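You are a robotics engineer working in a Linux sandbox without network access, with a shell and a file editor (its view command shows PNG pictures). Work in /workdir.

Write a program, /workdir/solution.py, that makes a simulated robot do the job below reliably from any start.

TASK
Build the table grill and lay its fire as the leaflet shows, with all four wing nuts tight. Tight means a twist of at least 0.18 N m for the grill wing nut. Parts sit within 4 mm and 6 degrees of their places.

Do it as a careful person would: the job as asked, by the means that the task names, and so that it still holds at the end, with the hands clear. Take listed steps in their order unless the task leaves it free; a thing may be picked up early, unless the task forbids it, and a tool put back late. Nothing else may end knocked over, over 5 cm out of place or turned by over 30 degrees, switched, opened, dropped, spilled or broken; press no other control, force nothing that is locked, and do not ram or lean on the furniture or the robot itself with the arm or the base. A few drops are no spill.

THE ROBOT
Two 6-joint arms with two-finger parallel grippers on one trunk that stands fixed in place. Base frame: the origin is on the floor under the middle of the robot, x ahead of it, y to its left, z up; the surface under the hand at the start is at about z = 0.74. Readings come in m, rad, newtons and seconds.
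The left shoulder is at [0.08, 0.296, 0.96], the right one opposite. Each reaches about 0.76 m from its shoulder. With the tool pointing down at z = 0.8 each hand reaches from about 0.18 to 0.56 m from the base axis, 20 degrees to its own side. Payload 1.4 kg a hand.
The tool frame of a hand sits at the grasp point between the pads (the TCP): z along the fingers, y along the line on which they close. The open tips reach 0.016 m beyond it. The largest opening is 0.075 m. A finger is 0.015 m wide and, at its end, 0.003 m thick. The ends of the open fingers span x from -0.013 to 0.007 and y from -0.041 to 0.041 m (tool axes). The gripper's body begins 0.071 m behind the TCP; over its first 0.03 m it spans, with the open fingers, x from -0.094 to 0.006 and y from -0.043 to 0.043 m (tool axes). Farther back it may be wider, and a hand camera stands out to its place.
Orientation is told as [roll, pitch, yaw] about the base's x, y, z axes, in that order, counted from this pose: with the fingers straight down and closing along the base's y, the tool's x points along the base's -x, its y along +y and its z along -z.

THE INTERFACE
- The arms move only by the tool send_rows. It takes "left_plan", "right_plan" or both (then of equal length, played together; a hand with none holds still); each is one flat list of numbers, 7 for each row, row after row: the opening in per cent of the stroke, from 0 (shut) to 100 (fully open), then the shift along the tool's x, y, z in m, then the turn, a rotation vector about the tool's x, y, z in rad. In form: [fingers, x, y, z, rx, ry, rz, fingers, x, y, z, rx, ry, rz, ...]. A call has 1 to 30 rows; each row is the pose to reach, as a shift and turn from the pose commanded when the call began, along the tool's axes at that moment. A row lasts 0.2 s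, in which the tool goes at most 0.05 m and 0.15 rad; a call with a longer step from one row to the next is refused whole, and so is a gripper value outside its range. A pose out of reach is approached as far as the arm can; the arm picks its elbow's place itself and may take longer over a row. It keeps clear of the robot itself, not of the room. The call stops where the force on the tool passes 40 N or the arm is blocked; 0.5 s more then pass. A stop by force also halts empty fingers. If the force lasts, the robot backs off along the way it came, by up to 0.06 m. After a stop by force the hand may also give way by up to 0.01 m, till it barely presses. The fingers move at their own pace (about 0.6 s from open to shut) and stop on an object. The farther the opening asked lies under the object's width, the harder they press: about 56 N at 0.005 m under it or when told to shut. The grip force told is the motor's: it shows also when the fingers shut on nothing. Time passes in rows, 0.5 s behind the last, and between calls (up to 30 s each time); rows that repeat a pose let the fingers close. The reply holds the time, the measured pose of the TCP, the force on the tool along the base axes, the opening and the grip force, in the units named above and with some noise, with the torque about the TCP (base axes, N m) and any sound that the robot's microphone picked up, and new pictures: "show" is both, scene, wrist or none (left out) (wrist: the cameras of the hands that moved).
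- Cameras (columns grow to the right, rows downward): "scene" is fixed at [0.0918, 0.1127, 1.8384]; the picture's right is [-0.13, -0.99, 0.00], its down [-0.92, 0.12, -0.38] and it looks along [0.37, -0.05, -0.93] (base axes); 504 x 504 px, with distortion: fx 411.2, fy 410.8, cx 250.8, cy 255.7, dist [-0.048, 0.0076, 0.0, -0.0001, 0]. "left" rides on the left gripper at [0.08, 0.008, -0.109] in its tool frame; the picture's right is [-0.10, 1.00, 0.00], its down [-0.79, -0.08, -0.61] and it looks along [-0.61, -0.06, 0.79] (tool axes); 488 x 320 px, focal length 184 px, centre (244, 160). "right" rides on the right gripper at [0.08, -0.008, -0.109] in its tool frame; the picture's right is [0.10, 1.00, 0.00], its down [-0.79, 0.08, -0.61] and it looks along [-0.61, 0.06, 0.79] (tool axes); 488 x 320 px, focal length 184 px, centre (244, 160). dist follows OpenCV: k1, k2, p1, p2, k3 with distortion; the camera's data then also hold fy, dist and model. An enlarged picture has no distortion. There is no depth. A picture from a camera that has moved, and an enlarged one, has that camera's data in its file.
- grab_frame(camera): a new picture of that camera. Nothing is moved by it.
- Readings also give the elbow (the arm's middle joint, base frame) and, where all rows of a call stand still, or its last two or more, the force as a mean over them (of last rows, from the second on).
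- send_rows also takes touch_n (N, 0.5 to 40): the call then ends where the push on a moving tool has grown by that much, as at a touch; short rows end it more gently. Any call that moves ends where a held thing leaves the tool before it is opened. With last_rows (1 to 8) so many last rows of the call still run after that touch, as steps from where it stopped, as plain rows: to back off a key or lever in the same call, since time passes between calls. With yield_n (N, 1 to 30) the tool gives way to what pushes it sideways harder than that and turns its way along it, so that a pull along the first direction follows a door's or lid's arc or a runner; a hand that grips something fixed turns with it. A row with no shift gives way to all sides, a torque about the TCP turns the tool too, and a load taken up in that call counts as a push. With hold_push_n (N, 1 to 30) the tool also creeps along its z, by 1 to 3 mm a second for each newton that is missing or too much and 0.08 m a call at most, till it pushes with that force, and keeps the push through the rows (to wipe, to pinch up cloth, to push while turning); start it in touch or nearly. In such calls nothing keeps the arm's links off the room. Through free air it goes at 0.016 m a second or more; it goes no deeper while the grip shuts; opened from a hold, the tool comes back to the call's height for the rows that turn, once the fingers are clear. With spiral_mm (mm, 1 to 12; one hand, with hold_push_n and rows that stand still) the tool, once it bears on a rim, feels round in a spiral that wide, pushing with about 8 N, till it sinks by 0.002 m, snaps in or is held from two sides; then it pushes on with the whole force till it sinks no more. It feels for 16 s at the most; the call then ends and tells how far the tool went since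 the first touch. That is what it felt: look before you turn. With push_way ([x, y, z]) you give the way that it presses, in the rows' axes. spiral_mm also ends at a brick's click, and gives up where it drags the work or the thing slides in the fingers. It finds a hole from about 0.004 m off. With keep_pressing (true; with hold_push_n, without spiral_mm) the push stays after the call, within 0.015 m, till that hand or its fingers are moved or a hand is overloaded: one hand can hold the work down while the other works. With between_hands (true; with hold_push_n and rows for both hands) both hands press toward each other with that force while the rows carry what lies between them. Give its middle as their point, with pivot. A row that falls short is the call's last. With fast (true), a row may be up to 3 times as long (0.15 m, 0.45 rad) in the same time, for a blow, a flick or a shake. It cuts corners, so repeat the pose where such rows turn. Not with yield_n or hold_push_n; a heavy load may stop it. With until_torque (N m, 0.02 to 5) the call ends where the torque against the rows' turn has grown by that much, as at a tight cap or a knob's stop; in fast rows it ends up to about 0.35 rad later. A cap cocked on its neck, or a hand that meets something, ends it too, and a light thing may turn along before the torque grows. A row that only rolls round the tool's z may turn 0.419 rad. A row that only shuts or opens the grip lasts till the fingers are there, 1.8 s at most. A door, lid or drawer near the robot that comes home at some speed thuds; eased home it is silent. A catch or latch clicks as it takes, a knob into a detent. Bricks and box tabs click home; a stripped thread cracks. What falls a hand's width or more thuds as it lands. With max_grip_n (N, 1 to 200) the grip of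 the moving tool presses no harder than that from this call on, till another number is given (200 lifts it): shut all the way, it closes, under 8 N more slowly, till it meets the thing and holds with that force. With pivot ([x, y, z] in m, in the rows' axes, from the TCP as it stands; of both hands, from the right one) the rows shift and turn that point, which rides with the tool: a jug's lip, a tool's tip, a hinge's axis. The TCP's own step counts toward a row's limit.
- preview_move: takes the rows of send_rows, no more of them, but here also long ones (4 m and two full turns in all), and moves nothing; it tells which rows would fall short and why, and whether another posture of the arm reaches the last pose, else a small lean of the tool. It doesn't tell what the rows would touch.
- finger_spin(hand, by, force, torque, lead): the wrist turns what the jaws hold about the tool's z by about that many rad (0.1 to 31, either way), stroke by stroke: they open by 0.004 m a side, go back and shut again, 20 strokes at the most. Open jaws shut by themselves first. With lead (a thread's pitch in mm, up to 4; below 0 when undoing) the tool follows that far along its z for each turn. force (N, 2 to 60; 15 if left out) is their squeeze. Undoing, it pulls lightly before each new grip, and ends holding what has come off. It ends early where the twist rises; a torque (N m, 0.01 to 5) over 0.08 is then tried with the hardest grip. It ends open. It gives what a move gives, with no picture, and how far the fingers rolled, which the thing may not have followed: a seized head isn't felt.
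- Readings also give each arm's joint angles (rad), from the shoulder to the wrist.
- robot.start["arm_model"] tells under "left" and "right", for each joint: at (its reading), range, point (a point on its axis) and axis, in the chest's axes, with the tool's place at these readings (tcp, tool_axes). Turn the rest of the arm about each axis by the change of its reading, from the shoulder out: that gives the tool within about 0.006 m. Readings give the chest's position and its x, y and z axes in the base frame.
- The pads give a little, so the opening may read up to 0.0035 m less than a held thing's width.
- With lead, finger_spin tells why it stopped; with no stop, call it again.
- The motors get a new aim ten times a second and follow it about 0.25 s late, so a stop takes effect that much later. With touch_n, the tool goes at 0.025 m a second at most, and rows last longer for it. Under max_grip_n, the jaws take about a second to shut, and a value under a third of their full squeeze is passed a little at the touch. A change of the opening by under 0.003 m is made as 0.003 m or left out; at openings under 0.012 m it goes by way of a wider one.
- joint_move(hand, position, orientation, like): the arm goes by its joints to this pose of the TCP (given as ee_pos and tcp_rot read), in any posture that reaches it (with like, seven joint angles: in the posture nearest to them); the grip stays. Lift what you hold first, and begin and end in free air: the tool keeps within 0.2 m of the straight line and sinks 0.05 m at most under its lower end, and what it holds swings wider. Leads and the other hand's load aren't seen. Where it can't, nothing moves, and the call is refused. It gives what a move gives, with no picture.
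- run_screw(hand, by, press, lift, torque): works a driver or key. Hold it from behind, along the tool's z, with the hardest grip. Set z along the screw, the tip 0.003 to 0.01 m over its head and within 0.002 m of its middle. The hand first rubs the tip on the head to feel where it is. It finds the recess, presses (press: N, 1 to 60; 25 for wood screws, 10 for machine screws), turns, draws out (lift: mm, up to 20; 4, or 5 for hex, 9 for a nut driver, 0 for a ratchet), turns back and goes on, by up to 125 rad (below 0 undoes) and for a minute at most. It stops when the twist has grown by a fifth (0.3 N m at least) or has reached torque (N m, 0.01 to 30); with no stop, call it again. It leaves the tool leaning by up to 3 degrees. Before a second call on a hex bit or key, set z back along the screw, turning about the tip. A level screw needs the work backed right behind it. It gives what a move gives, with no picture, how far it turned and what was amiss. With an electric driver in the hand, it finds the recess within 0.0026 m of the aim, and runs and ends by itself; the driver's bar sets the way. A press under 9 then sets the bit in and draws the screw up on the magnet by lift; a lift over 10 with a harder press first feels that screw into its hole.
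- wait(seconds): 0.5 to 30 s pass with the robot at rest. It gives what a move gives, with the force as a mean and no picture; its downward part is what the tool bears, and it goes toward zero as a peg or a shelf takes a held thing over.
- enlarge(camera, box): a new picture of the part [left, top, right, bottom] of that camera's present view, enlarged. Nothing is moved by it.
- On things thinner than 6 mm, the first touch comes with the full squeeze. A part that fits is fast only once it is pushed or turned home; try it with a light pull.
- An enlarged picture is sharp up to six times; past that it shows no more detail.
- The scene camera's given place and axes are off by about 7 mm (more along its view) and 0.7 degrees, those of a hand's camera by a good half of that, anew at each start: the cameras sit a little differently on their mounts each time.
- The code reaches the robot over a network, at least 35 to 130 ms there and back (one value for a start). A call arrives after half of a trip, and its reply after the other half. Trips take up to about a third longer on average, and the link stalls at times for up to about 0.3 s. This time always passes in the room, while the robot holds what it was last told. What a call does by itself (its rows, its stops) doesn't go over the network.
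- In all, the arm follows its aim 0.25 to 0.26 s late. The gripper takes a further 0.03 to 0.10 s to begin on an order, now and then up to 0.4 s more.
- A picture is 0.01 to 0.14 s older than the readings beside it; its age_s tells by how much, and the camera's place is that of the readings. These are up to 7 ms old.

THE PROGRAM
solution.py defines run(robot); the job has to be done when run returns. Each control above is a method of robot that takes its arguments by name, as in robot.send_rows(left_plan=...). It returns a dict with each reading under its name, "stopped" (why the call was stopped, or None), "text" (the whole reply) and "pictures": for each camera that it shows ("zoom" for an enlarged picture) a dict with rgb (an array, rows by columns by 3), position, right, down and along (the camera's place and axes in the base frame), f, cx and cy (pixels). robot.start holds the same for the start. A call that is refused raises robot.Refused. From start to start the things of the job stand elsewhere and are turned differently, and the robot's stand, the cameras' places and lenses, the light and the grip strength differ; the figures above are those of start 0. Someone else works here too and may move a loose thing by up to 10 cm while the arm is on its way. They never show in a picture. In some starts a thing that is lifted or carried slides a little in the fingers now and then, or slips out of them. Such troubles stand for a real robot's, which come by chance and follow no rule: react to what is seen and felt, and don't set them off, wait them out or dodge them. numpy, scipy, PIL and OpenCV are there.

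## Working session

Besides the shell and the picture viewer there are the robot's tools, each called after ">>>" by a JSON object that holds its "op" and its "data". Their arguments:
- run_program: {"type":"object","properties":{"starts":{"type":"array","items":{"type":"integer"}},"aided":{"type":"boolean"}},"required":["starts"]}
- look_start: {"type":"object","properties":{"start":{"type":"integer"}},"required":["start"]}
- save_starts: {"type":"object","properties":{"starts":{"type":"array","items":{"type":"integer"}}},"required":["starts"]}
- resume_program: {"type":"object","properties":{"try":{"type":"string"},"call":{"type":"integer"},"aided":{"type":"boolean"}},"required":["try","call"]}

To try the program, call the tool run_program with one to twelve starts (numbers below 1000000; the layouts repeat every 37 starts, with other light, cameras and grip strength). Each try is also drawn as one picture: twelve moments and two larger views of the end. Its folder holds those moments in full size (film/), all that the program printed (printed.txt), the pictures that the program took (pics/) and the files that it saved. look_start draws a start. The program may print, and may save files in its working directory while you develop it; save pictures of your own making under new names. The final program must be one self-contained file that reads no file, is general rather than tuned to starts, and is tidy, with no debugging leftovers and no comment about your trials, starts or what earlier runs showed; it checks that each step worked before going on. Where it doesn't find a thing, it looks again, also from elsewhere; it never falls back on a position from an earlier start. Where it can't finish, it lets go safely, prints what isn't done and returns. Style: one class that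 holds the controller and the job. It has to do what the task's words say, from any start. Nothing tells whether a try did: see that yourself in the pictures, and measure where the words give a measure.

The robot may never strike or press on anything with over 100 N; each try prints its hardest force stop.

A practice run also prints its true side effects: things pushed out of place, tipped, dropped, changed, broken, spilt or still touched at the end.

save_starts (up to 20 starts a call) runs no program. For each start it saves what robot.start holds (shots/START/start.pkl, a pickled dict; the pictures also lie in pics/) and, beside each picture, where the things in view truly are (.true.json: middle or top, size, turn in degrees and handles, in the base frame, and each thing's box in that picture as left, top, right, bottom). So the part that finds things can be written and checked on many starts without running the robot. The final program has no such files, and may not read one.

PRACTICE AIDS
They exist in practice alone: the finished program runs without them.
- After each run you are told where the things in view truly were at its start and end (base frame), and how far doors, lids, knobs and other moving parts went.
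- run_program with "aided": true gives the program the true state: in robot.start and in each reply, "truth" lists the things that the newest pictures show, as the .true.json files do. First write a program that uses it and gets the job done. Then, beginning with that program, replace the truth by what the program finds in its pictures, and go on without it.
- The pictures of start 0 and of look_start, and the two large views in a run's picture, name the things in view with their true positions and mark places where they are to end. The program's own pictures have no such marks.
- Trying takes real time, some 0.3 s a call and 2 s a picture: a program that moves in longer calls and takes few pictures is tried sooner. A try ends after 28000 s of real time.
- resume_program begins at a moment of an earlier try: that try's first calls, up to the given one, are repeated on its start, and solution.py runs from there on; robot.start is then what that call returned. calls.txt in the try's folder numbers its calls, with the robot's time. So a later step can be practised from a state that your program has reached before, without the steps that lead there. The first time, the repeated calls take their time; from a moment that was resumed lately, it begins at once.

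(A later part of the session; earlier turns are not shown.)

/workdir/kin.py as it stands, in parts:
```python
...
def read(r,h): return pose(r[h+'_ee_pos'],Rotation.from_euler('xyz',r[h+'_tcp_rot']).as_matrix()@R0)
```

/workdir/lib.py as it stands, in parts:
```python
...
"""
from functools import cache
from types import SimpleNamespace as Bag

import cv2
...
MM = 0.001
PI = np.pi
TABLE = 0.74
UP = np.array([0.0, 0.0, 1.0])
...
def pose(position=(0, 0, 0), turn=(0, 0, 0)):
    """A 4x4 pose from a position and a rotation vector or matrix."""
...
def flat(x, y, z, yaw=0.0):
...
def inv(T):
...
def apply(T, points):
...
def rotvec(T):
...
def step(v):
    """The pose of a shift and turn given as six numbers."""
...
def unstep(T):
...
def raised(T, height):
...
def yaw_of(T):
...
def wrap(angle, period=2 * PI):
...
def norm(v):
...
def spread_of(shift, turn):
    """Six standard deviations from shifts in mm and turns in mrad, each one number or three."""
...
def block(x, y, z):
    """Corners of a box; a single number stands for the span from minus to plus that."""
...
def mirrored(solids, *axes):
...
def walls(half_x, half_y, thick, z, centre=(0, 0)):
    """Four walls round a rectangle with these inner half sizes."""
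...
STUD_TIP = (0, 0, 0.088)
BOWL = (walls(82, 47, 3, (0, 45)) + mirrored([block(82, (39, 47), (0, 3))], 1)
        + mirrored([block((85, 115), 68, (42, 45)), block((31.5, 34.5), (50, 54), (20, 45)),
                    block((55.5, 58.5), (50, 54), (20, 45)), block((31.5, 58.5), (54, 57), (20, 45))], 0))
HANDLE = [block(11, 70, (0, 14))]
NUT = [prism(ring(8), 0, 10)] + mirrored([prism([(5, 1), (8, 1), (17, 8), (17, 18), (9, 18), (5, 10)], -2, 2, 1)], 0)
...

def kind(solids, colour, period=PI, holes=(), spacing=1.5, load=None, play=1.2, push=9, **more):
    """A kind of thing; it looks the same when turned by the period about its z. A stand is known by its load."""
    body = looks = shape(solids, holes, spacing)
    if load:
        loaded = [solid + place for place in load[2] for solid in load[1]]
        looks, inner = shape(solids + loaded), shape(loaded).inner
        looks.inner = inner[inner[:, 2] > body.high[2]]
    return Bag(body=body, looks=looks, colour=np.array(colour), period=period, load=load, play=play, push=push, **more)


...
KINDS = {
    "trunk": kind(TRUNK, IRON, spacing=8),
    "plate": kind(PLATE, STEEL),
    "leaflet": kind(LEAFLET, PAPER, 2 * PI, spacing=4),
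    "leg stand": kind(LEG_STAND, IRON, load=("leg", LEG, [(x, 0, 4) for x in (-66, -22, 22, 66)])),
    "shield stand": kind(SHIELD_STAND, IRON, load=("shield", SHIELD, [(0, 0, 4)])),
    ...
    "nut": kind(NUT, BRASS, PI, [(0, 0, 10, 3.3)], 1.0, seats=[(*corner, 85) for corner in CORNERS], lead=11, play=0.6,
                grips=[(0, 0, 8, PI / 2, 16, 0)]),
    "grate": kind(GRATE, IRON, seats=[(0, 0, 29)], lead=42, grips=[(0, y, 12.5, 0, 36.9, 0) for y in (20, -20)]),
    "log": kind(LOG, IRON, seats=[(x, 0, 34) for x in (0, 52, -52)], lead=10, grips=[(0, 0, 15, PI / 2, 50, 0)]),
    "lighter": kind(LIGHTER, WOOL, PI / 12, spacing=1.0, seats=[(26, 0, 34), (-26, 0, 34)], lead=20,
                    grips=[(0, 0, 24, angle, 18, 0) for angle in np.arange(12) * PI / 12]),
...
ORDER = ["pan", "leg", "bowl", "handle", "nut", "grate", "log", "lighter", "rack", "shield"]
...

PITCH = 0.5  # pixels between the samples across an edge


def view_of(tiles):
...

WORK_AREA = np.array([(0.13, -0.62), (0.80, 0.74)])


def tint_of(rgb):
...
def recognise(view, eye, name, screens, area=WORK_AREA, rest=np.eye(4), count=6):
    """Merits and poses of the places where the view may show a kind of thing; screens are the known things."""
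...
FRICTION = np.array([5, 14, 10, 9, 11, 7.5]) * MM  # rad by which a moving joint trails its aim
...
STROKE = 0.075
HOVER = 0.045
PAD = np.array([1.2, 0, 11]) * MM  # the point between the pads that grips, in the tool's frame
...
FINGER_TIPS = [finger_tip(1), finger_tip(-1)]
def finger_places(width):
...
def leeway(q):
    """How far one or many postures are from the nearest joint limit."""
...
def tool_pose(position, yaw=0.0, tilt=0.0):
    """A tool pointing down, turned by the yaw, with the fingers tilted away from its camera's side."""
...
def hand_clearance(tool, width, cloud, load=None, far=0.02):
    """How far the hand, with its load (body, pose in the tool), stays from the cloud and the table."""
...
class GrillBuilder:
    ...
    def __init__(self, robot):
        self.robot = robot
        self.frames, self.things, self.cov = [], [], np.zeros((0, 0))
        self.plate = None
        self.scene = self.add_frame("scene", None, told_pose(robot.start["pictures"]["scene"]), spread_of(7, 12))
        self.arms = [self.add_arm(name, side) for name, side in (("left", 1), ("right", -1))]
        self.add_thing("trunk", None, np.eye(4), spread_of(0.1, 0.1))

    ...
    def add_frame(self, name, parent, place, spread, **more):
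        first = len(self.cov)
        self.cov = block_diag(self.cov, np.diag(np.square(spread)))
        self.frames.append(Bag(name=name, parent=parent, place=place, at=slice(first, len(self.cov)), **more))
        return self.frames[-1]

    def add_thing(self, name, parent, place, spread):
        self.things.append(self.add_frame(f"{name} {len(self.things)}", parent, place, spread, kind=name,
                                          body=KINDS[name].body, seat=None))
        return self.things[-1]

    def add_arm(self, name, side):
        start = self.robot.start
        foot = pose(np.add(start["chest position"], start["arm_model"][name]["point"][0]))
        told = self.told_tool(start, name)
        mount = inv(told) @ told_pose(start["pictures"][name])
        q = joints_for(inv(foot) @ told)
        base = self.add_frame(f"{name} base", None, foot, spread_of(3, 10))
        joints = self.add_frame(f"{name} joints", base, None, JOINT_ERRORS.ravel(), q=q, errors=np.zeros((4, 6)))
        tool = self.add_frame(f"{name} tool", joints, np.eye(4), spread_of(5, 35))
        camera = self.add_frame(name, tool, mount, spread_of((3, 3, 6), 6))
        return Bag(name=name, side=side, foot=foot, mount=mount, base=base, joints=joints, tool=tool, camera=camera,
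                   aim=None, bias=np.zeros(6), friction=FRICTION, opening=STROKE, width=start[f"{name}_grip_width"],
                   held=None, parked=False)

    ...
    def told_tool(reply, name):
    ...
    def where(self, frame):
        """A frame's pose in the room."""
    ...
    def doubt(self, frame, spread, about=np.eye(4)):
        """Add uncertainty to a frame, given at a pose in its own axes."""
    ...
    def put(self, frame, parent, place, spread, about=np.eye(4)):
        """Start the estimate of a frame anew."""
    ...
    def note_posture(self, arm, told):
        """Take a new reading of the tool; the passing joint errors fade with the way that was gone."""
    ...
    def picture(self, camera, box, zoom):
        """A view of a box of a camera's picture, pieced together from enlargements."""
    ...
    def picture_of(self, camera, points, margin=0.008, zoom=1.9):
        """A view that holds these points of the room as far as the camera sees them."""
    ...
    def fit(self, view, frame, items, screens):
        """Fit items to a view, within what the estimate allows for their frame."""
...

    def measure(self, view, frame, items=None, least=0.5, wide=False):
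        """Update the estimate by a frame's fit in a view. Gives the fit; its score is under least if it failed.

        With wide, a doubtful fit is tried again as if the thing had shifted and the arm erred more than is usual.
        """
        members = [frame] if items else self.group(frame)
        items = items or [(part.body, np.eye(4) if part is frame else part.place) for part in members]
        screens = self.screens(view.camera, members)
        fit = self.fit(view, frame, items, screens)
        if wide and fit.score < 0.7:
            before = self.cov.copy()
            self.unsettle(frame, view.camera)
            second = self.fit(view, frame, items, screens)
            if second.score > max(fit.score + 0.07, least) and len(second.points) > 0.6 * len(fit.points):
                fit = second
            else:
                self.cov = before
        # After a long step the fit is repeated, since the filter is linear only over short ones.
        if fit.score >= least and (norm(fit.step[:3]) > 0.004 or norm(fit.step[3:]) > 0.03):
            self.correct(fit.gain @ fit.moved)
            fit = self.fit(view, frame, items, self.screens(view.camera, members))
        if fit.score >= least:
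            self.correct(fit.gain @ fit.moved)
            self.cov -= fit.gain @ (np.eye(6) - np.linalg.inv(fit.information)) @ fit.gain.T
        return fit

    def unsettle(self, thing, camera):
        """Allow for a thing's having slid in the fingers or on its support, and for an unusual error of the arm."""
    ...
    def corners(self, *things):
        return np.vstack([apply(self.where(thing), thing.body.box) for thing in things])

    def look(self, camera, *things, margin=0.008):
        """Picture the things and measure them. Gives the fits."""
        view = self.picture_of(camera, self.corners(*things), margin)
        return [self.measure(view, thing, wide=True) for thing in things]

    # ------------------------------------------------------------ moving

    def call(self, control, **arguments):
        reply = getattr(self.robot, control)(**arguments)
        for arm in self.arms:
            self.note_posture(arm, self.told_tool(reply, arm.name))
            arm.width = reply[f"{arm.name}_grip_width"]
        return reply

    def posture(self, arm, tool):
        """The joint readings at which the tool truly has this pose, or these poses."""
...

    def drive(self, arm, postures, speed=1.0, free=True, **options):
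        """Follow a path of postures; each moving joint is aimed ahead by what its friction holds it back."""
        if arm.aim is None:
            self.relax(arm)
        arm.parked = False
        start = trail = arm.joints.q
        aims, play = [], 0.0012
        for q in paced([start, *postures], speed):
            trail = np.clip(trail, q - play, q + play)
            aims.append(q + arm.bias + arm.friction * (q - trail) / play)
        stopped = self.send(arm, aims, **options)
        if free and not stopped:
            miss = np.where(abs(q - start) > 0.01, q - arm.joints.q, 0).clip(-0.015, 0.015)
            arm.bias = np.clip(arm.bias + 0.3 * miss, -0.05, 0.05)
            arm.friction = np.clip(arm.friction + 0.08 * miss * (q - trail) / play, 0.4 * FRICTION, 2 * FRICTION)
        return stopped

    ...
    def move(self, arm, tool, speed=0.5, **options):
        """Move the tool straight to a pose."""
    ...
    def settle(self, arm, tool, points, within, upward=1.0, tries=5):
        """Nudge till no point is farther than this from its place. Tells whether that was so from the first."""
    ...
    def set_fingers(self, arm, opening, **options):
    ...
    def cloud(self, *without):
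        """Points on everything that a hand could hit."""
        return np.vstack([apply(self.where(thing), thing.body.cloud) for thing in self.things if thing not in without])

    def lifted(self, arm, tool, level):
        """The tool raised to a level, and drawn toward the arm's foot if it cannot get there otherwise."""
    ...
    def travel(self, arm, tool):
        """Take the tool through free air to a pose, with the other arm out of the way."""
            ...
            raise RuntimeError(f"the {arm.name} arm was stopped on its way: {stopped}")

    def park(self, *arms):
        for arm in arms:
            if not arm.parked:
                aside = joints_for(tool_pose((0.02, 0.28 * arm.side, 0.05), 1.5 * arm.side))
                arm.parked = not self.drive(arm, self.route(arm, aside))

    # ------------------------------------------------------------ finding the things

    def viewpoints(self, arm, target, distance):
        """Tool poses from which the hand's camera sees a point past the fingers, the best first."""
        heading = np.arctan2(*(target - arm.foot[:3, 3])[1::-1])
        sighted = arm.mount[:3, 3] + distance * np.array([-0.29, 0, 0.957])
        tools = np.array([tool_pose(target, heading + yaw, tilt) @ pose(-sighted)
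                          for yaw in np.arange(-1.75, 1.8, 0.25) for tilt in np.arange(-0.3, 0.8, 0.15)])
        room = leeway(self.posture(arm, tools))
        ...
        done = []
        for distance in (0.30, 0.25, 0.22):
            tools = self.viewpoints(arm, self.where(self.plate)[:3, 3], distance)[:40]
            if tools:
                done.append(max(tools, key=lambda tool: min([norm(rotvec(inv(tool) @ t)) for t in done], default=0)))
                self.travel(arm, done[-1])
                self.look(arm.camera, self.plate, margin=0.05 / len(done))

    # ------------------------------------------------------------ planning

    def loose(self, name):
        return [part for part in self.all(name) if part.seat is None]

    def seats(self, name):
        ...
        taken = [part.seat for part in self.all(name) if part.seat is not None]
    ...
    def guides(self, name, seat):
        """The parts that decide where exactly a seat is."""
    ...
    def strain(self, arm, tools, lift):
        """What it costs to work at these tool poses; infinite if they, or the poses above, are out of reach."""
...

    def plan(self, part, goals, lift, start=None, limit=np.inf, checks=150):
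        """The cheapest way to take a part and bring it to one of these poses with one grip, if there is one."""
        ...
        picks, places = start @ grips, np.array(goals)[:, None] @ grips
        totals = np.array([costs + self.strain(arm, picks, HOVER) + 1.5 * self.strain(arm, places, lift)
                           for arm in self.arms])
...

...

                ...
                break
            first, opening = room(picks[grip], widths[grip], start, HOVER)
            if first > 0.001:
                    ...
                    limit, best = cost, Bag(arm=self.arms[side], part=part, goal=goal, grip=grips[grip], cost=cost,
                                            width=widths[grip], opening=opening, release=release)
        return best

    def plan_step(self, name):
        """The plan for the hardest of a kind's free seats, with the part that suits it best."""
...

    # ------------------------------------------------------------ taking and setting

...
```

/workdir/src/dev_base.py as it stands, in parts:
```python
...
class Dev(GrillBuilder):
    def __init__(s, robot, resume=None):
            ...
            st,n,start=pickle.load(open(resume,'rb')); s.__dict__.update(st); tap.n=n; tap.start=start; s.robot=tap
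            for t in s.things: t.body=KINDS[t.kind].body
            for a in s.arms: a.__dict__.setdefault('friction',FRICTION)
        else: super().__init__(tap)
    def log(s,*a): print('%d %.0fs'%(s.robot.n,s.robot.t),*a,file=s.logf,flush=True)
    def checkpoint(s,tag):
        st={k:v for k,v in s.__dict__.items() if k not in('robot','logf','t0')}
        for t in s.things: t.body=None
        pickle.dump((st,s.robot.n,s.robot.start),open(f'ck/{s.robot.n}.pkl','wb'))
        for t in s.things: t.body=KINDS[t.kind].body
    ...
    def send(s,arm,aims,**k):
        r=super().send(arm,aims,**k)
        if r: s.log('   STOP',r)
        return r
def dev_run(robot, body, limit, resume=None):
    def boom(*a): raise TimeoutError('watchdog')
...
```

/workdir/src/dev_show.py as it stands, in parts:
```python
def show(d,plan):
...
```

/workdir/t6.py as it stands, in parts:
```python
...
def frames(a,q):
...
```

```bash
cd /workdir
python3 - <<'E'
p='src/5_job.py'; s=open(p).read()
a=s.index("    # ------------------------------------------------------------ finding the things")
b=s.index("    # ------------------------------------------------------------ planning")
c=s.index("    # ------------------------------------------------------------ taking and setting")
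head,plan=s[:a],s[b:c]
open('src/5_job.py','w').write(head.rstrip()+'\n')
open('src/7_plan.py','w').write(plan.rstrip()+'\n')
E
cat > src/6_find.py <<'E'
    # ------------------------------------------------------------ finding the things

    def all(self, name):
        return [thing for thing in self.things if thing.kind == name]

    def missing(self):
        """How many things of each kind are not known at present, the big ones first."""
        names = "plate, leaflet, bowl, pan, rack, grate, leg stand, shield stand, handle, log, lighter, nut".split(", ")
        names += [KINDS[stand].load[0] for stand in ("leg stand", "shield stand") if self.all(stand)]
        counts = {name: len(getattr(KINDS[name], "seats", [0])) - len(self.all(name)) for name in names}
        return {name: count for name, count in counts.items() if count > 0}

    def forget(self, thing):
        """Give up a thing that is not where it was thought to be; the search begins there."""
        self.clues.insert(0, self.where(thing)[:3, 3])
        self.things = [other for other in self.things if other is not thing and other.parent is not thing]
        for arm in self.arms:
            if arm.held is thing:
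                arm.held, arm.bias = None, arm.empty_bias

    def adopt(self, view, name, place, rest):
        """Enter a thing that a view shows at this place, with its load if it is a stand."""
        upright = place @ inv(rest)
        thing = self.add_thing(name, None, flat(*upright[:2, 3], TABLE, yaw_of(upright)) @ rest, np.zeros(6))
        self.doubt(thing, spread_of((12, 12, 0.2), (2, 2, 60)), inv(rest))
        if KINDS[name].load:
            load, _, places = KINDS[name].load
            for spot in places:
                self.add_thing(load, thing, pose(np.array(spot) * MM), spread_of((0.6, 0.6, 0.2), (10, 10, 20)))
        self.measure(view, thing, least=0.2)
        self.sites.append(upright[:2, 3])

    def gather(self, view, names, least, area=WORK_AREA, fallen=False):
        """Enter those missing things of these kinds that a view shows; with fallen, however they lie."""
        for name in names:
            if name not in self.missing():
                continue
            eye, screens = self.where(view.camera), self.screens(view.camera)
            rests = rests_of(name) if fallen and name in ORDER else [np.eye(4)]
            count = 2 * self.missing()[name] + 4
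            found = [(*find, rest) for rest in rests for find in recognise(view, eye, name, screens, area, rest, count)]
            for merit, place, rest in sorted(found, key=lambda find: -find[0]):
                apart = all(norm((self.where(twin) - place)[:2, 3]) > 0.025 for twin in self.all(name))
                if merit > least and apart and name in self.missing():
                    self.adopt(view, name, place, rest)

    def survey(self, names, fallen=False):
        """Look for things with the scene camera."""
        self.park(*self.arms)
        lens = self.robot.start["pictures"]["scene"]
        corners = np.vstack([block(*WORK_AREA.T, (TABLE, TABLE + 0.05)), (0.85, 0, 1.0)])
        self.gather(self.picture_of(self.scene, corners, zoom=2.9 * 411 / lens["f"]), names, 0.5, fallen=fallen)

    def viewpoints(self, arm, target, distance):
        """Tool poses from which the hand's camera sees a point past the fingers, with their costs, the best first."""
        heading = np.arctan2(*(target - arm.foot[:3, 3])[1::-1])
        sighted = arm.mount[:3, 3] + distance * np.array([-0.29, 0, 0.957])
        tools = np.array([tool_pose(target, heading + yaw, tilt) @ pose(-sighted)
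                          for yaw in np.arange(-1.75, 1.8, 0.25) for tilt in np.arange(-0.3, 0.8, 0.15)])
        room = leeway(self.posture(arm, tools))
        slant = np.arccos((((tools @ arm.mount)[:, 2, 3] - target[2]) / distance).clip(-1, 1))
        costs = slant ** 2 + 3 * (0.25 - room).clip(0)
        cloud = self.cloud(arm.held)
        load = arm.held and (arm.held.body, arm.held.place)
        return ((costs[i], tools[i]) for i in np.argsort(costs)[:120]
                if room[i] > 0.05 and hand_clearance(tools[i], STROKE, cloud, load, 0.04) > 0.03)

    def visit(self, target, distance):
        """Bring the hand's camera that is best placed for it over a point. Gives its arm, if one gets there."""
        choices = [(*found, arm) for arm in self.arms for found in islice(self.viewpoints(arm, target, distance), 1)]
        if not choices:
            return None
        _, tool, arm = min(choices, key=lambda choice: choice[0])
        arm.opening = STROKE
        self.travel(arm, tool)
        return arm

    def scan(self, spot, names, least, fallen):
        """Look for things round a spot of the table with a hand's camera."""
        arm = self.visit(np.r_[spot[:2], TABLE], 0.3)
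        if arm:
            view = self.picture(arm.camera, ((0, 0), (488, 240)), 1.9)
            for thing in self.things:
                if thing.parent is None and thing.kind != "trunk" and norm(thing.place[:2, 3] - spot[:2]) < 0.2:
                    self.measure(view, thing, least=0.6)
            area = np.clip(spot[:2] + np.array([[-0.18], [0.18]]), *WORK_AREA)
            self.gather(view, names, least, area, fallen)
            self.gather(view, set(names) & {"leaflet"}, least)

    def search(self, names, fallen=False):
        """Look for the missing things of these kinds: where they were, from above, then all over the table."""
        def done():
            return not set(names) & set(self.missing())

        if self.clues and not done():
            self.scan(self.clues[0], names, 0.6, fallen)
        if fallen and not done():
            self.survey(names, fallen)
        for least in (0.6, 0.45) if fallen else (0.6,):
            for spot in [*self.clues[:1], *SWEEP]:
                if not done():
                    self.scan(np.array(spot), names, least, fallen)
        self.clues = []

    def calibrate(self, arm):
        """Learn where the fingers are in the camera's view, then the arm's errors from views of the foot plate."""
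        self.travel(arm, tool_pose((0.3, 0.33 * arm.side, 0.89), 0, -0.25))
        for opening in (STROKE, 0.025, 0.05):
            self.set_fingers(arm, opening)
            view = self.picture(arm.camera, ((164, 105), (324, 210)), 3)
            view.faint = 0.14
            self.measure(view, arm.tool, list(zip(FINGER_TIPS, finger_places(arm.width))), 0.3)
        done = []
        for distance in (0.30, 0.25, 0.22):
            tools = [tool for _, tool in islice(self.viewpoints(arm, self.where(self.plate)[:3, 3], distance), 40)]
            if tools:
                done.append(max(tools, key=lambda tool: min([norm(rotvec(inv(tool) @ t)) for t in done], default=0)))
                self.travel(arm, done[-1])
                self.look(arm.camera, self.plate, margin=0.05 / len(done))

    def best_turn(self, view, thing, turns, spread):
        """Turn a thing about its z by that one of these angles with which it fits a view best, and measure it."""
        place, scores = thing.place, []
        self.doubt(thing, spread)
        for turn in turns:
            thing.place = place @ flat(0, 0, 0, turn)
            items = [(getattr(KINDS[thing.kind], "marks", thing.body), np.eye(4))]
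            scores.append(self.fit(view, thing, items, self.screens(view.camera, [thing])).score)
        thing.place = place @ flat(0, 0, 0, turns[np.argmax(scores)])
        return self.measure(view, thing)
E
cat > src/8_work.py <<'E'
    # ------------------------------------------------------------ taking and setting

    def approach(self, plan):
        """Bring the open fingers round a part, looking at it on the way."""
        arm, part = plan.arm, plan.part
        planned = self.where(part)
        arm.opening = plan.opening
        self.travel(arm, raised(planned @ plan.grip, plan.hover))
        for height in (0.022, 0.0, None):
            if self.look(arm.camera, part, margin=0.01 + (height or 0)).score < SEEN:
                self.withdraw(arm)
                if part.seat is None:
                    self.forget(part)
                raise RuntimeError(f"the {part.kind} is not where it was")
            if norm(self.corners(part) - apply(planned, part.body.box)).max() > 0.016 and height:
                raise RuntimeError(f"the {part.kind} lies elsewhere than planned")
            if height is not None:
                self.move(arm, raised(self.where(part) @ plan.grip, height))
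        self.settle(arm, self.where(part) @ plan.grip, [PAD], 0.0012)

    def grasp(self, plan):
        arm, part = plan.arm, plan.part
        actual = inv(self.where(arm.tool)) @ self.where(part)
        self.set_fingers(arm, 0, max_grip_n=KINDS[part.kind].squeeze)
        if not max(plan.width - 0.0045, 0.0008) < arm.width < plan.width + 0.003:
            self.set_fingers(arm, plan.opening)
            self.withdraw(arm)
            self.unsettle(part, arm.camera)
            raise RuntimeError(f"the fingers missed the {part.kind}")
        # The pads centre the part and square it up; along them it stays where it was.
        slide = unstep(pose(-PAD) @ actual @ plan.grip @ pose(PAD)) * (1, 0, 1, 0, 1, 0)
        place = pose(PAD) @ step(slide) @ pose(-PAD) @ inv(plan.grip)
        self.put(part, arm.tool, place, spread_of((1.2, 0.6, 1), (40, 60, 25)), inv(place) @ pose(PAD))
        arm.held, arm.empty_bias, arm.release = part, arm.bias, plan.release

    def take(self, plan):
        arm, part = plan.arm, plan.part
        self.approach(plan)
        self.grasp(plan)
        part.seat = None
        self.move(arm, raised(self.where(arm.tool), plan.hover), speed=0.35, learn=0.8)
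        if self.look(arm.camera, part).score < 0.4:
            raise RuntimeError(f"the {part.kind} is not seen in the fingers")

    def withdraw(self, arm, height=0.04):
        self.move(arm, self.lifted(arm, self.where(arm.tool), self.where(arm.tool)[2, 3] + height), speed=0.35)

    def steer(self, arm, seat, shift):
        """The tool's pose at which the held part has this shift from its seat."""
        return pose(shift) @ self.goal(arm.held.kind, seat) @ inv(arm.held.place)

    def sight(self, arm, seat):
        """Measure the held part and what it is to meet in one view. Tells whether the grill was seen."""
        part = arm.held
        view = self.picture_of(arm.camera, self.corners(part, self.plate))
        self.measure(view, part, wide=True)
        seen = self.measure(view, self.plate, least=0.45, wide=True).score > 0.45
        for guide in self.guides(part.kind, seat):
            self.measure(view, guide)
        return seen

    def offset(self, arm, seat):
        """The held part's step from its seat, in the axes of the room."""
        goal, actual = self.goal(arm.held.kind, seat), self.where(arm.held)
        return np.r_[(actual - goal)[:3, 3], rotvec(actual @ inv(goal))]

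    def hover(self, plan, shift):
        """Line the held part up at this shift from its seat."""
        arm, part = plan.arm, plan.part
        foot = apply(part.place, part.body.box[part.body.box[:, 2] < 0.001])
        self.move(arm, self.steer(arm, plan.seat, shift), speed=0.3)
        for _ in range(2):
            self.sight(arm, plan.seat)
            if self.settle(arm, self.steer(arm, plan.seat, shift), foot, KINDS[part.kind].play * MM, 0.3, 3):
                break

    def lower(self, plan, shift, speed=0.1):
        """Lower the held part toward this shift from its seat. Gives the step from the seat that is then seen."""
        self.move(plan.arm, self.steer(plan.arm, plan.seat, shift), speed, learn=0)
        self.sight(plan.arm, plan.seat)
        return self.offset(plan.arm, plan.seat)

    def enter(self, plan):
        """Bring the held part into what guides it; each try that lands on the rim teaches the next its aim."""
        this = KINDS[plan.part.kind]
        lead = touch = this.lead * MM
        aside = np.zeros(2)
        for attempt in range(10):
            self.hover(plan, (*aside, touch + 0.004))
            offset = self.lower(plan, (*aside, touch - this.push * MM))
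            if offset[2] < lead - 0.0025:
                return offset
            touch = np.clip(offset[2], lead, lead + 0.004)
            dither = 0.0002 * min(attempt, 4) * np.array([np.cos(2.4 * attempt), np.sin(2.4 * attempt)])
            aside = np.clip(aside - 0.6 * (offset[:2] - dither), -0.003, 0.003)
        raise RuntimeError(f"the {plan.part.kind} does not go in")

    def set_in(self, plan):
        """Carry the held part to its seat and set it down there."""
        arm, this = plan.arm, KINDS[plan.part.kind]
        self.travel(arm, self.steer(arm, plan.seat, UP * (this.lead * MM + 0.02)))
        if not self.sight(arm, plan.seat):
            raise RuntimeError("the grill is not where it was")
        offset, rest = self.enter(plan), THREAD if plan.part.kind == "nut" else 0
        if offset[2] > rest + 0.02:
            offset = self.lower(plan, UP * (rest + 0.008), 0.2)
        for depth in (0.002, 0.007, 0.014, 0.025):
            if offset[2] > rest + 0.0015:
                offset = self.lower(plan, UP * (rest - depth), 0.12)
        if offset[2] > rest + 0.003:
            raise RuntimeError(f"the {plan.part.kind} does not go home")

    def let_go(self, arm, parent):
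        """End any push and open the fingers; the part is then thought to stay on this parent where it is."""
        part = arm.held
        self.put(part, parent, inv(self.where(parent)) @ self.where(part), spread_of(1.2, (15, 15, 30)))
        arm.held, arm.bias = None, arm.empty_bias
        self.drive(arm, [arm.joints.q], learn=0)
        self.set_fingers(arm, arm.release)

    def leave(self, plan):
        """Let go of a part on its seat, and see that it sits there."""
        arm, part = plan.arm, plan.part
        self.let_go(arm, self.plate)
        part.seat = plan.seat
        part.place = flat(*part.place[:2, 3], plan.seat[2, 3], yaw_of(part.place))
        self.withdraw(arm)
        view = self.picture_of(arm.camera, self.corners(part, self.plate))
        self.measure(view, self.plate, least=0.45)
        self.measure(view, part)

    # ------------------------------------------------------------ the wing nuts

    def twist(self, arm, centre, angle, sink, speed=1.0, **options):
        """Turn the tool clockwise about the upright through a point, as far as it can, and let it sink meanwhile."""
        start = pose(-centre) @ self.where(arm.tool)
        tools = [flat(*(centre - UP * sink * share), -angle * share) @ start for share in np.linspace(0, 1, 25)[1:]]
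        postures, cloud = self.posture(arm, np.array(tools)), self.cloud(arm.held)
        free = [leeway(q) > 0.02 and hand_clearance(tool, arm.width, cloud) > -0.001 for q, tool in zip(postures, tools)]
        count = (free + [False]).index(False)
        stopped = count and self.drive(arm, postures[:count], speed, learn=0, **options)
        return count == len(tools), stopped

    def twist_felt(self, arm):
        return self.reply[f"{arm.name}_ft_torque"][2]

    def find_wings(self, arm, nut):
        view = self.picture_of(arm.camera, self.corners(nut, self.plate))
        self.measure(view, self.plate, least=0.45, wide=True)
        view = self.picture_of(arm.camera, self.corners(nut), 0.02)
        self.put(nut, self.plate, flat(*nut.seat[:2, 3], nut.place[2, 3]), spread_of((1, 1, 1.5), (10, 10, 0)))
        if self.best_turn(view, nut, np.arange(8) * PI / 8, spread_of(0, (0, 0, 150))).score < SEEN:
            raise RuntimeError("a wing nut is not seen on its stud")

    def spin(self, arm, nut, turns):
        """Run a nut down its thread with the shut fingers, which circle round the stud and push a wing along."""
        T = self.where(nut)
        angles = yaw_of(T) + PI / 2 - np.linspace(0, 2 * PI * turns + 1, int(12 * turns) + 3)
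        tips = T[:3, 3] + np.c_[0.0135 * np.cos(angles), 0.0135 * np.sin(angles),
                                0.0115 + (angles - angles[0]) / (2 * PI) * MM]
        heading, cloud = np.arctan2(*(T - arm.foot)[1::-1, 3]), self.cloud(nut)
        choices = []
        for yaw in np.arange(-1, 1.1, 0.25):
            for tilt in np.arange(0, 0.8, 0.1):
                turn = tool_pose((0, 0, 0), heading + yaw, tilt) @ pose((-0.0015, 0, -0.016))
                tools = np.array([pose(tip) @ turn for tip in tips])
                if min(hand_clearance(tool, 0, cloud) for tool in tools[:12:3]) > 0.002:
                    choices.append((self.strain(arm, tools, 0.03).max() + 0.3 * yaw ** 2 - 2 * tilt, tools))
        cost, tools = min(choices, key=lambda choice: choice[0], default=(np.inf, None))
        if cost < np.inf:
            arm.opening = 0
            self.travel(arm, raised(tools[0], 0.02))
            self.look(arm.camera, self.plate)
            tools = pose((self.where(nut) - T)[:3, 3]) @ tools
            self.move(arm, tools[0], speed=0.3)
            self.drive(arm, self.posture(arm, tools), speed=0.2, learn=0)
            nut.place = raised(nut.place, -turns * MM)
            arm.opening = 0
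            self.withdraw(arm, 0.025)
            self.set_fingers(arm, 0.05)
            self.find_wings(arm, nut)

    def tighten(self, nut):
        """Grip a nut and turn it, stroke by stroke, till it bears the twist."""
        for _ in range(30):
            plans = (self.plan(nut, [self.where(nut) @ flat(0, 0, 0, -turn)], 0.005, hover=0.025)
                     for turn in (2.4, 1.6, 1.0, 0.6))
            plan = next(filter(None, plans), None)
            if plan is None:
                raise RuntimeError("a wing nut cannot be reached")
            arm = plan.arm
            self.approach(plan)
            self.grasp(plan)
            centre = self.where(nut)[:3, 3]
            _, stopped = self.twist(arm, centre, PI, 0.001, until_torque=0.2)
            tight = False
            for _ in range(8 if stopped else 0):
                whole, _ = self.twist(arm, centre, 0.12, 0, speed=0.4)
                tight = self.twist_felt(arm) > TIGHT
                if tight or not whole:
                    break
            self.let_go(arm, self.plate)
            self.withdraw(arm, 0.025)
            self.find_wings(arm, nut)
            if tight and nut.place[2, 3] < nut.seat[2, 3] + 0.002:
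                return
        raise RuntimeError("a wing nut does not come tight")

    def screw_down(self, plan):
        arm, nut = plan.arm, plan.part
        self.let_go(arm, self.plate)
        nut.seat = plan.seat
        self.withdraw(arm, 0.025)
        self.find_wings(arm, nut)
        self.spin(arm, nut, THREAD / MM - 0.35)
        self.tighten(nut)

    # ------------------------------------------------------------ the job

    def mount(self, name):
        """Put one more part of a kind in its place."""
        if not self.loose(name):
            self.search([name], fallen=True)
        if name == "bowl":
            arm = self.visit(self.where(self.loose(name)[0])[:3, 3], 0.25)
            view = self.picture_of(arm.camera, self.corners(*self.loose(name)), 0.03)
            self.measure(view, self.loose(name)[0], wide=True)
            self.best_turn(view, self.loose(name)[0], (0, PI), np.zeros(6))
        plan = self.plan_step(name)
        if plan is None:
            raise RuntimeError(f"no grip brings the {name} to its place")
        self.take(plan)
        self.set_in(plan)
        if name == "nut":
            self.screw_down(plan)
        else:
            self.leave(plan)

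    def prepare(self):
        self.survey(list(self.missing()))
        self.plate = self.all("plate")[0]
        for arm in self.arms:
            self.calibrate(arm)
        self.search(list(self.missing()))
E
python3 - <<'E'
p='/workdir/src/5_job.py'; s=open(p).read()
def rep(a,b):
    global s
    assert a in s,a
    s=s.replace(a,b)
rep("        self.plate = None\n","        self.plate, self.reply, self.clues, self.sites = None, robot.start, [], []\n")
rep("held=None, parked=False)","held=None, empty_bias=None, release=STROKE, parked=False)")
rep("""self.add_frame(f"{name} {len(self.things)}", parent""","""self.add_frame(f"{name} {len(self.frames)}", parent""")
rep("least=0.5, wide=False","least=SEEN, wide=False")
a=s.index("    def look(self"); b=s.index("    # ------------------------------------------------------------ moving")
s=s[:a]+'''    def look(self, camera, thing, margin=0.008):
        """Picture a thing and measure it. Gives the fit."""
        return self.measure(self.picture_of(camera, self.corners(thing), margin), thing, wide=True)

'''+s[b:]
rep('''        reply = getattr(self.robot, control)(**arguments)
        for arm in self.arms:
            self.note_posture(arm, self.told_tool(reply, arm.name))
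            arm.width = reply[f"{arm.name}_grip_width"]
        return reply
''','''        reply = self.reply = getattr(self.robot, control)(**arguments)
        for arm in self.arms:
            self.note_posture(arm, self.told_tool(reply, arm.name))
            arm.width = reply[f"{arm.name}_grip_width"]
        for arm in self.arms:
            if arm.held and (arm.width < 0.0007 or "left the tool" in (reply["stopped"] or "")):
                arm.aim, part = None, arm.held
                self.forget(part)
                raise RuntimeError(f"the {part.kind} slipped out of the fingers")
        return reply
''')
rep("speed=1.0, free=True, **options","speed=1.0, learn=0.3, **options")
rep("if free and not stopped:","if not stopped:")
rep(""".clip(-0.015, 0.015)
            arm.bias = np.clip(arm.bias + 0.3 * miss, -0.05, 0.05)
            arm.friction = np.clip(arm.friction + 0.08 * miss * (q - trail) / play, 0.4 * FRICTION, 2 * FRICTION)""",""".clip(-0.05 * learn, 0.05 * learn)
            arm.bias = np.clip(arm.bias + learn * miss, -0.06, 0.06)
            if not arm.held:
                arm.friction = np.clip(arm.friction + 0.1 * miss * (q - trail) / play, 0.4 * FRICTION, 2 * FRICTION)""")
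rep('''        return np.vstack([apply(self.where(thing), thing.body.cloud) for thing in self.things if thing not in without])
''','''        points = [apply(self.where(thing), thing.body.cloud) for thing in self.things if thing not in without]
        if not (self.all("leg stand") and self.all("shield stand")):
            points.append(np.mgrid[0.42:0.75:0.01, -0.3:0.5:0.01, 0.835:0.84:0.01].reshape(3, -1).T)
        return np.vstack(points)
''')
rep("""        self.frames.append(Bag(name=name, parent=parent, place=place, at=slice(first, len(self.cov)), **more))""","""        self.frames.append(Bag(at=slice(first, len(self.cov)), name=name, parent=parent, place=place, **more))""")
open(p,'w').write(s)

p='/workdir/src/7_plan.py'; s=open(p).read()
rep("def plan(self, part, goals, lift, start=None, limit=np.inf, checks=150):","def plan(self, part, goals, lift, start=None, limit=np.inf, checks=150, hover=HOVER):")
rep("self.strain(arm, picks, HOVER)","self.strain(arm, picks, hover)")
rep("room(picks[grip], widths[grip], start, HOVER)","room(picks[grip], widths[grip], start, hover)")
rep("opening=opening, release=release)","opening=opening, release=release, hover=hover)")
open(p,'w').write(s)

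p='/workdir/src/2_parts.py'; s=open(p).read()
rep("play=1.2, push=9, **more","play=1.2, push=9, squeeze=200, **more")
rep("period=period, load=load, play=play, push=push, **more)","period=period, load=load, play=play, push=push,\n               squeeze=squeeze, **more)")
rep("grips=[(0, 0, 8, PI / 2, 16, 0)]","grips=[(0, 0, 8, PI / 2, 16, 0), (0, 0, 12, 0, 34, 0.8)]")
rep("lead=10, grips","lead=10, squeeze=25, grips")
rep("lead=20,","lead=20, squeeze=20,")
rep("""BOWL = (walls(82, 47, 3, (0, 45)) + mirrored([block(82, (39, 47), (0, 3))], 1)
        + mirrored([block((85, 115), 68, (42, 45)), block((31.5, 34.5), (50, 54), (20, 45)),
                    block((55.5, 58.5), (50, 54), (20, 45)), block((31.5, 58.5), (54, 57), (20, 45))], 0))
""","""POCKETS = mirrored([block((31.5, 34.5), (50, 54), (20, 45)), block((55.5, 58.5), (50, 54), (20, 45)),
                    block((31.5, 58.5), (54, 57), (20, 45))], 0)
BOWL = (walls(82, 47, 3, (0, 45)) + mirrored([block(82, (39, 47), (0, 3))], 1)
        + mirrored([block((85, 115), 68, (42, 45))], 0) + POCKETS)
""")
s+='''THREAD = 0.006  # how far over its seat a nut meets the thread, whose pitch is 1 mm
TIGHT = 0.38  # N m as read, with the wrist's friction


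@cache
def rests_of(name):
    """The different poses in which a kind of part can lie on the table, the upright one first."""
    body = KINDS[name].body
    centre = body.cloud.mean(0)
    hull = ConvexHull(np.vstack(body.solids))
    ways = np.random.default_rng(0).normal(size=(2000, 3))
    depths = -(hull.equations[:, :3] @ centre + hull.equations[:, 3])
    shares = np.bincount((ways @ hull.equations[:, :3].T / depths).argmax(1), minlength=len(depths)) / len(ways)
    found = {}
    for face, depth, share in zip(hull.equations, depths, shares):
        found.setdefault(round(depth / 0.001), [0, face, depth])[0] += share
    rests = [] if name == "shield" else [np.eye(4)]
    for share, face, depth in sorted(found.values(), key=lambda rest: -rest[0])[:3]:
        if share > 0.12 and abs(depth - centre[2]) > 0.001:
            rests.append(pose(UP * depth, Rotation.align_vectors([-UP], [face[:3]])[0].as_matrix()) @ pose(-centre))
    return rests
'''
open(p,'w').write(s)
p='/workdir/src/1_geometry.py'; s=open(p).read()
rep("from functools import cache\n","from functools import cache\nfrom itertools import islice\n")
open(p,'w').write(s)
p='/workdir/src/3_vision.py'; s=open(p).read()
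rep("PITCH = 0.5  # pixels between the samples across an edge\n","PITCH = 0.5  # pixels between the samples across an edge\nSEEN = 0.5  # the score from which a fit is believed\n")
rep("WORK_AREA = np.array([(0.13, -0.62), (0.80, 0.74)])\n","WORK_AREA = np.array([(0.13, -0.62), (0.80, 0.74)])\nSWEEP = [(0.56, y) for y in (0.2, -0.05, -0.32)] + [(0.3, y) for y in (-0.35, -0.08, 0.2, 0.48)] + [(0.56, 0.48)]\n")
open(p,'w').write(s)

p='/workdir/src/dev_base.py'; s=open(p).read()
rep("            for a in s.arms: a.__dict__.setdefault('friction',FRICTION)\n","""            for a in s.arms: a.__dict__.setdefault('friction',FRICTION)
            for k in('clues','sites'): s.__dict__.setdefault(k,[])
            for f in s.frames:
                if hasattr(f,'kind'): f.body=KINDS[f.kind].body
""")
rep("""        st={k:v for k,v in s.__dict__.items() if k not in('robot','logf','t0')}
        for t in s.things: t.body=None
""","""        st={k:v for k,v in s.__dict__.items() if k not in('robot','logf','t0','reply')}
        fs=[f for f in s.frames if hasattr(f,'kind')]
        for t in fs: t.body=None
""")
rep("""        for t in s.things: t.body=KINDS[t.kind].body
        s.log('== CHECK""","""        for t in fs: t.body=KINDS[t.kind].body
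        s.log('== CHECK""")
rep("def dev_run(","""    def take(s,plan): show(s,plan); return super().take(plan)
    def lower(s,plan,shift,*a):
        o=super().lower(plan,shift,*a); s.log('  lower',np.array(shift)*1000,'->',o*1000,'F%.0f'%s.reply[plan.arm.name+'_contact_force'][2]); return o
    def leave(s,plan):
        super().leave(plan); s.log('RESULT',unstep(inv(plan.seat)@plan.part.place)*1000)
    def find_wings(s,arm,nut):
        super().find_wings(arm,nut); s.log('  wings',(nut.place-nut.seat)[:3,3]*1000,'yaw %.0f'%np.degrees(wrap(yaw_of(s.where(nut)),PI)))
    def twist(s,arm,c,angle,*a,**k):
        y=yaw_of(s.where(arm.tool)); r=super().twist(arm,c,angle,*a,**k); s.log('  twist %.2f did %.2f T %.2f'%(angle,wrap(y-yaw_of(s.where(arm.tool))-1)+1,s.twist_felt(arm)),r[0],bool(r[1])); return r
    def spin(s,*a): s.checkpoint('spin'); return super().spin(*a)
    def adopt(s,view,name,place,rest):
        if s.plate: s.log('ADOPT',name,place[:3,3]*1000,'up %.1f'%rest[2,2])
        return super().adopt(view,name,place,rest)
    def mount(s,name):
        r=super().mount(name); s.checkpoint('done '+name); return r
def dev_run(""")
rep("if r: s.log('   STOP',r)","if r and 'torque' not in r: s.log('   STOP',r)")
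open(p,'w').write(s)
E
cat > src/dev_x3.py <<'E'
def body(d):
    bowl=d.all('bowl')[0]; bowl.place=bowl.place@flat(0,0,0,PI); bowl.seat=bowl.seat@flat(0,0,0,PI)
    for n in ['nut']*2+['grate']+['log']*3+['lighter']*2+['rack','shield']: d.mount(n)
def run(robot): dev_run(robot,body,2500,resume='/workdir/runs/015_start1/ck/486.pkl')
E
python3 mk.py dev_base dev_show dev_x3; python3 -c "
from lib import *
np.set_printoptions(precision=2,suppress=True)
for n in ORDER: print(n,[r[2,:3] for r in rests_of(n)])"
```

```text
pan [array([0., 0., 1.]), array([-0.,  0., -1.])]
leg [array([0., 0., 1.]), array([1., 0., 0.])]
bowl [array([0., 0., 1.]), array([-0.,  0., -1.])]
handle [array([0., 0., 1.]), array([-1.,  0.,  0.]), array([-0.,  0., -1.])]
nut [array([0., 0., 1.])]
grate [array([0., 0., 1.]), array([-0.,  0., -1.])]
log [array([0., 0., 1.]), array([0., 1., 0.])]
lighter [array([0., 0., 1.]), array([0.61, 0.79, 0.  ]), array([-0.61,  0.79,  0.  ]), array([ 0.38, -0.92,  0.  ])]
rack [array([0., 0., 1.]), array([ 0.  , -0.69, -0.72]), array([-0.,  0., -1.])]
shield [array([0., 1., 0.]), array([ 0., -1.,  0.])]
```

>>> {"op": "resume_program", "data": {"try": "015_start1", "call": 486}}

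```text
start 1: the program ran to its end; ended at 1161 s after 633 calls; force stops 0; side effects: tb grate is still touched; tb box is still touched; picture: runs/019_start1/film.png
truly, at the start (base frame, m): grill foot plate middle [0.4, 0.121, 0.752], turned -93.0 degrees; ash pan middle [0.297, 0.546, 0.748], turned -108.0 degrees; grill leg middle [0.535, 0.281, 0.789], turned -90.0 degrees; grill leg middle [0.535, 0.237, 0.789], turned -90.0 degrees; grill leg middle [0.535, 0.193, 0.789], turned -90.0 degrees; grill leg middle [0.535, 0.149, 0.789], turned -90.0 degrees; fire bowl middle [0.529, 0.493, 0.762], turned 64.0 degrees; grill handle middle [0.273, 0.197, 0.747], turned -15.0 degrees; grill handle middle [0.237, 0.009, 0.747], turned -13.0 degrees; charcoal grate middle [0.524, -0.173, 0.747], turned 168.0 degrees; charcoal log middle [0.21, -0.299, 0.754], turned 27.0 degrees; charcoal log middle [0.293, -0.278, 0.754], turned 97.0 degrees; charcoal log middle [0.61, -0.303, 0.754], turned -61.0 degrees; wood-wool firelighter middle [0.267, -0.126, 0.755], turned -56.0 degrees; wood-wool firelighter middle [0.291, -0.003, 0.755], turned -77.0 degrees; cooking rack middle [0.356, -0.12, 0.759], turned -98.0 degrees
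truly, at the end (base frame, m): grill foot plate middle [0.4, 0.121, 0.752], turned -93.0 degrees; ash pan middle [0.4, 0.121, 0.754], turned 87.0 degrees; grill leg middle [0.449, 0.018, 0.791], turned -95.0 degrees; grill leg middle [0.351, 0.224, 0.791], turned -5.0 degrees; grill leg middle [0.461, 0.218, 0.791], turned -3.0 degrees; grill leg middle [0.339, 0.025, 0.791], turned 177.0 degrees; fire bowl middle [0.401, 0.121, 0.788], turned -93.0 degrees; grill handle middle [0.407, 0.221, 0.818], turned -93.0 degrees; grill handle middle [0.394, 0.021, 0.818], turned 87.0 degrees; charcoal grate middle [0.402, 0.123, 0.792], turned 87.0 degrees; charcoal log middle [0.21, -0.299, 0.754], turned 27.0 degrees; charcoal log middle [0.293, -0.278, 0.754], turned 97.0 degrees; charcoal log middle [0.61, -0.303, 0.754], turned -61.0 degrees; wood-wool firelighter middle [0.267, -0.126, 0.755], turned -56.0 degrees; wood-wool firelighter middle [0.291, -0.003, 0.755], turned -77.0 degrees; cooking rack middle [0.356, -0.12, 0.759], turned -98.0 degrees
n dev_run
    try: body(d)
         ~~~~^^^
  File "solution.py", line 1675, in body
    for n in ['nut']*2+['grate']+['log']*3+['lighter']*2+['rack','shield']: d.mount(n)
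                                                                            ~~~~~~~^^^
  File "solution.py", line 1657, in mount
    r=super().mount(name); s.checkpoint('done '+name); return r
  File "solution.py", line 1579, in mount
    self.set_in(plan)
    ~~~~~~~~~~~^^^^^^
  File "solution.py", line 1457, in set_in
    raise RuntimeError(f"the {plan.part.kind} does not go home")
RuntimeError: the grate does not go home
```

```bash
cd /workdir; cat > lg.sh <<'E'
#!/bin/bash
# lg.sh run [pattern] : compact log
grep -v "   see " runs/$1/log.txt | sed 's/  */ /g; s/\[ /[/g' | cut -c1-${W:-150}
E
chmod +x lg.sh; R=$(ls runs | tail -1); ./lg.sh $R | head -90
```

```text
486 0s PLAN nut 21 left cost 0.8 seat [-100. -55. 85.] pad [0. 0. 12.] tilt -0 yaws 84 -138 54 54
519 405s lower [0. 0. 2.] -> [-0.4 -0.7 9.8 -4.6 -2.5 -1.2] F4
537 412s lower [0.3 0.4 2. ] -> [0. -0.3 6.6 -4.8 1.9 2.7] F6
545 416s wings [0.5 0.1 6.4] yaw -49
545 416s == CHECKPOINT spin real 81 cpu 10
557 440s wings [0.7 -1.2 4.9] yaw -51
567 457s twist 3.14 did 3.14 T 0.09 True False
573 460s wings [0.6 -0.2 5.5] yaw -50
584 480s twist 3.14 did 3.14 T 0.03 True False
590 483s wings [0.7 -0.3 4.9] yaw -49
602 505s twist 3.14 did 3.14 T 0.07 True False
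608 508s wings [0.8 -0.4 4.9] yaw -48
618 529s twist 3.14 did 3.14 T 0.10 True False
624 532s wings [0.3 -0.2 3.9] yaw -48
634 551s twist 3.14 did 3.14 T 0.12 True False
640 554s wings [0.5 -0.2 4. ] yaw -47
651 575s twist 3.14 did 3.14 T 0.00 True False
657 579s wings [0.3 -0.1 3. ] yaw -47
667 598s twist 3.14 did 3.14 T 0.07 True False
673 602s wings [0.4 0.1 2.8] yaw -46
685 624s twist 3.14 did 3.14 T 0.08 True False
691 627s wings [0.7 -0. 2.4] yaw -45
704 650s twist 3.14 did 3.13 T 0.09 True False
710 653s wings [0.7 -0.1 2. ] yaw -45
721 675s twist 3.14 did 3.14 T 0.08 True False
727 678s wings [0.3 -0.5 0.8] yaw -44
742 703s twist 3.14 did 3.15 T 0.11 True False
748 706s wings [0.8 0.2 1.4] yaw -43
761 727s twist 3.14 did 3.13 T 0.13 True False
767 730s wings [0.2 0.3 0.4] yaw -42
777 744s twist 3.14 did 0.26 T -0.14 True True
779 746s twist 0.12 did 0.09 T 0.28 True False
780 747s twist 0.12 did 0.08 T 0.38 True False
781 749s twist 0.12 did 0.08 T 0.40 True False
787 752s wings [0.7 -0.1 0.5] yaw -70
787 752s == CHECKPOINT done nut real 792 cpu 23
787 752s PLAN nut 23 left cost 0.6 seat [100. 55. 85.] pad [0. 0. 8.] tilt -0 yaws 25 -3 24 36
812 778s lower [0. 0. 2.] -> [-0.1 -0.3 5.9 -4.8 5.6 -3.9] F4
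817 782s wings [0.3 0.6 5.7] yaw -3
817 782s == CHECKPOINT spin real 850 cpu 28
828 803s wings [0.9 -1.1 4.3] yaw -23
837 819s twist 3.14 did 3.14 T 0.09 True False
843 822s wings [0.3 0.3 4.6] yaw -22
853 842s twist 3.14 did 3.14 T 0.07 True False
859 845s wings [0.5 0.4 4.3] yaw -22
869 864s twist 3.14 did 3.13 T 0.09 True False
875 867s wings [0.6 0.3 3.9] yaw -21
886 888s twist 3.14 did 3.13 T 0.07 True False
892 891s wings [0.5 0.4 3.3] yaw -20
904 914s twist 3.14 did 3.13 T 0.11 True False
910 917s wings [0.5 0.3 2.8] yaw -18
922 938s twist 3.14 did 3.14 T 0.10 True False
928 941s wings [0.4 0.3 2.5] yaw -17
938 960s twist 3.14 did 3.13 T 0.06 True False
944 963s wings [0.4 0.4 1.7] yaw -16
954 983s twist 3.14 did 3.13 T 0.11 True False
960 986s wings [0.3 0.4 1.4] yaw -16
970 1005s twist 3.14 did 3.14 T 0.11 True False
976 1008s wings [0.1 0.3 0.7] yaw -15
986 1028s twist 3.14 did 3.14 T 0.07 True False
992 1031s wings [-0.1 0.2 -0.1] yaw -14
1002 1051s twist 3.14 did 3.14 T 0.14 True False
1008 1054s wings [0.1 0.7 -0.4] yaw -14
1019 1075s twist 3.14 did 3.11 T 0.23 True False
1025 1078s wings [0. 0.3 -1.1] yaw -12
1034 1091s twist 3.14 did 0.05 T -0.15 True True
1036 1093s twist 0.12 did 0.09 T 0.31 True False
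1037 1094s twist 0.12 did 0.08 T 0.39 True False
1043 1098s wings [1.7 -0.1 -1.7] yaw -24
1043 1098s == CHECKPOINT done nut real 1726 cpu 40
1043 1098s PLAN grate 6 right cost 3.5 seat [0. 0. 29.] pad [0. -20. 12.5] tilt 22 yaws 78 -3 50 50
1085 1137s lower [0. 0. 33.] -> [-2.2 7.8 41.8 0.3 13. 7.5] F-1
1104 1146s lower [1.3 -3. 33. ] -> [-4.9 0.7 29.7 -13.7 353.8 -9.7] F-1
1107 1151s lower [0. 0. 8.] -> [-1.8 -0.6 12.1 -0.6 0.3 -14.6] F-2
1110 1153s lower [-0. -0. -2.] -> [-1.3 -0.1 11.8 4.1 -2.7 -15.5] F4
1113 1155s lower [-0. -0. -7.] -> [-0.2 0.8 11.8 11.6 -16.8 -22.5] F5
1116 1157s lower [-0. -0. -14.] -> [1. 1.6 12. 13.3 -29.9 -27.3] F6
1119 1160s lower [-0. -0. -25.] -> [1.7 1.6 12.6 12.7 -48. -35.7] F11
1119 1160s Traceback (most recent call last):
 File "solution.py", line 1662, in dev_run
 try: body(d)
 ~~~~^^^
 File "solution.py", line 1675, in body
 for n in ['nut']*2+['grate']+['log']*3+['lighter']*2+['rack','shield']: d.mount(n)
 ~~~~~~~^^^
 File "solution.py", line 1657, in mount
 r=super().mount(name); s.checkpoint('done '+name); return r
 File "solution.py", line 1579, in mount
 self.set_in(plan)
 ~~~~~~~~~~~^^^^^^
```

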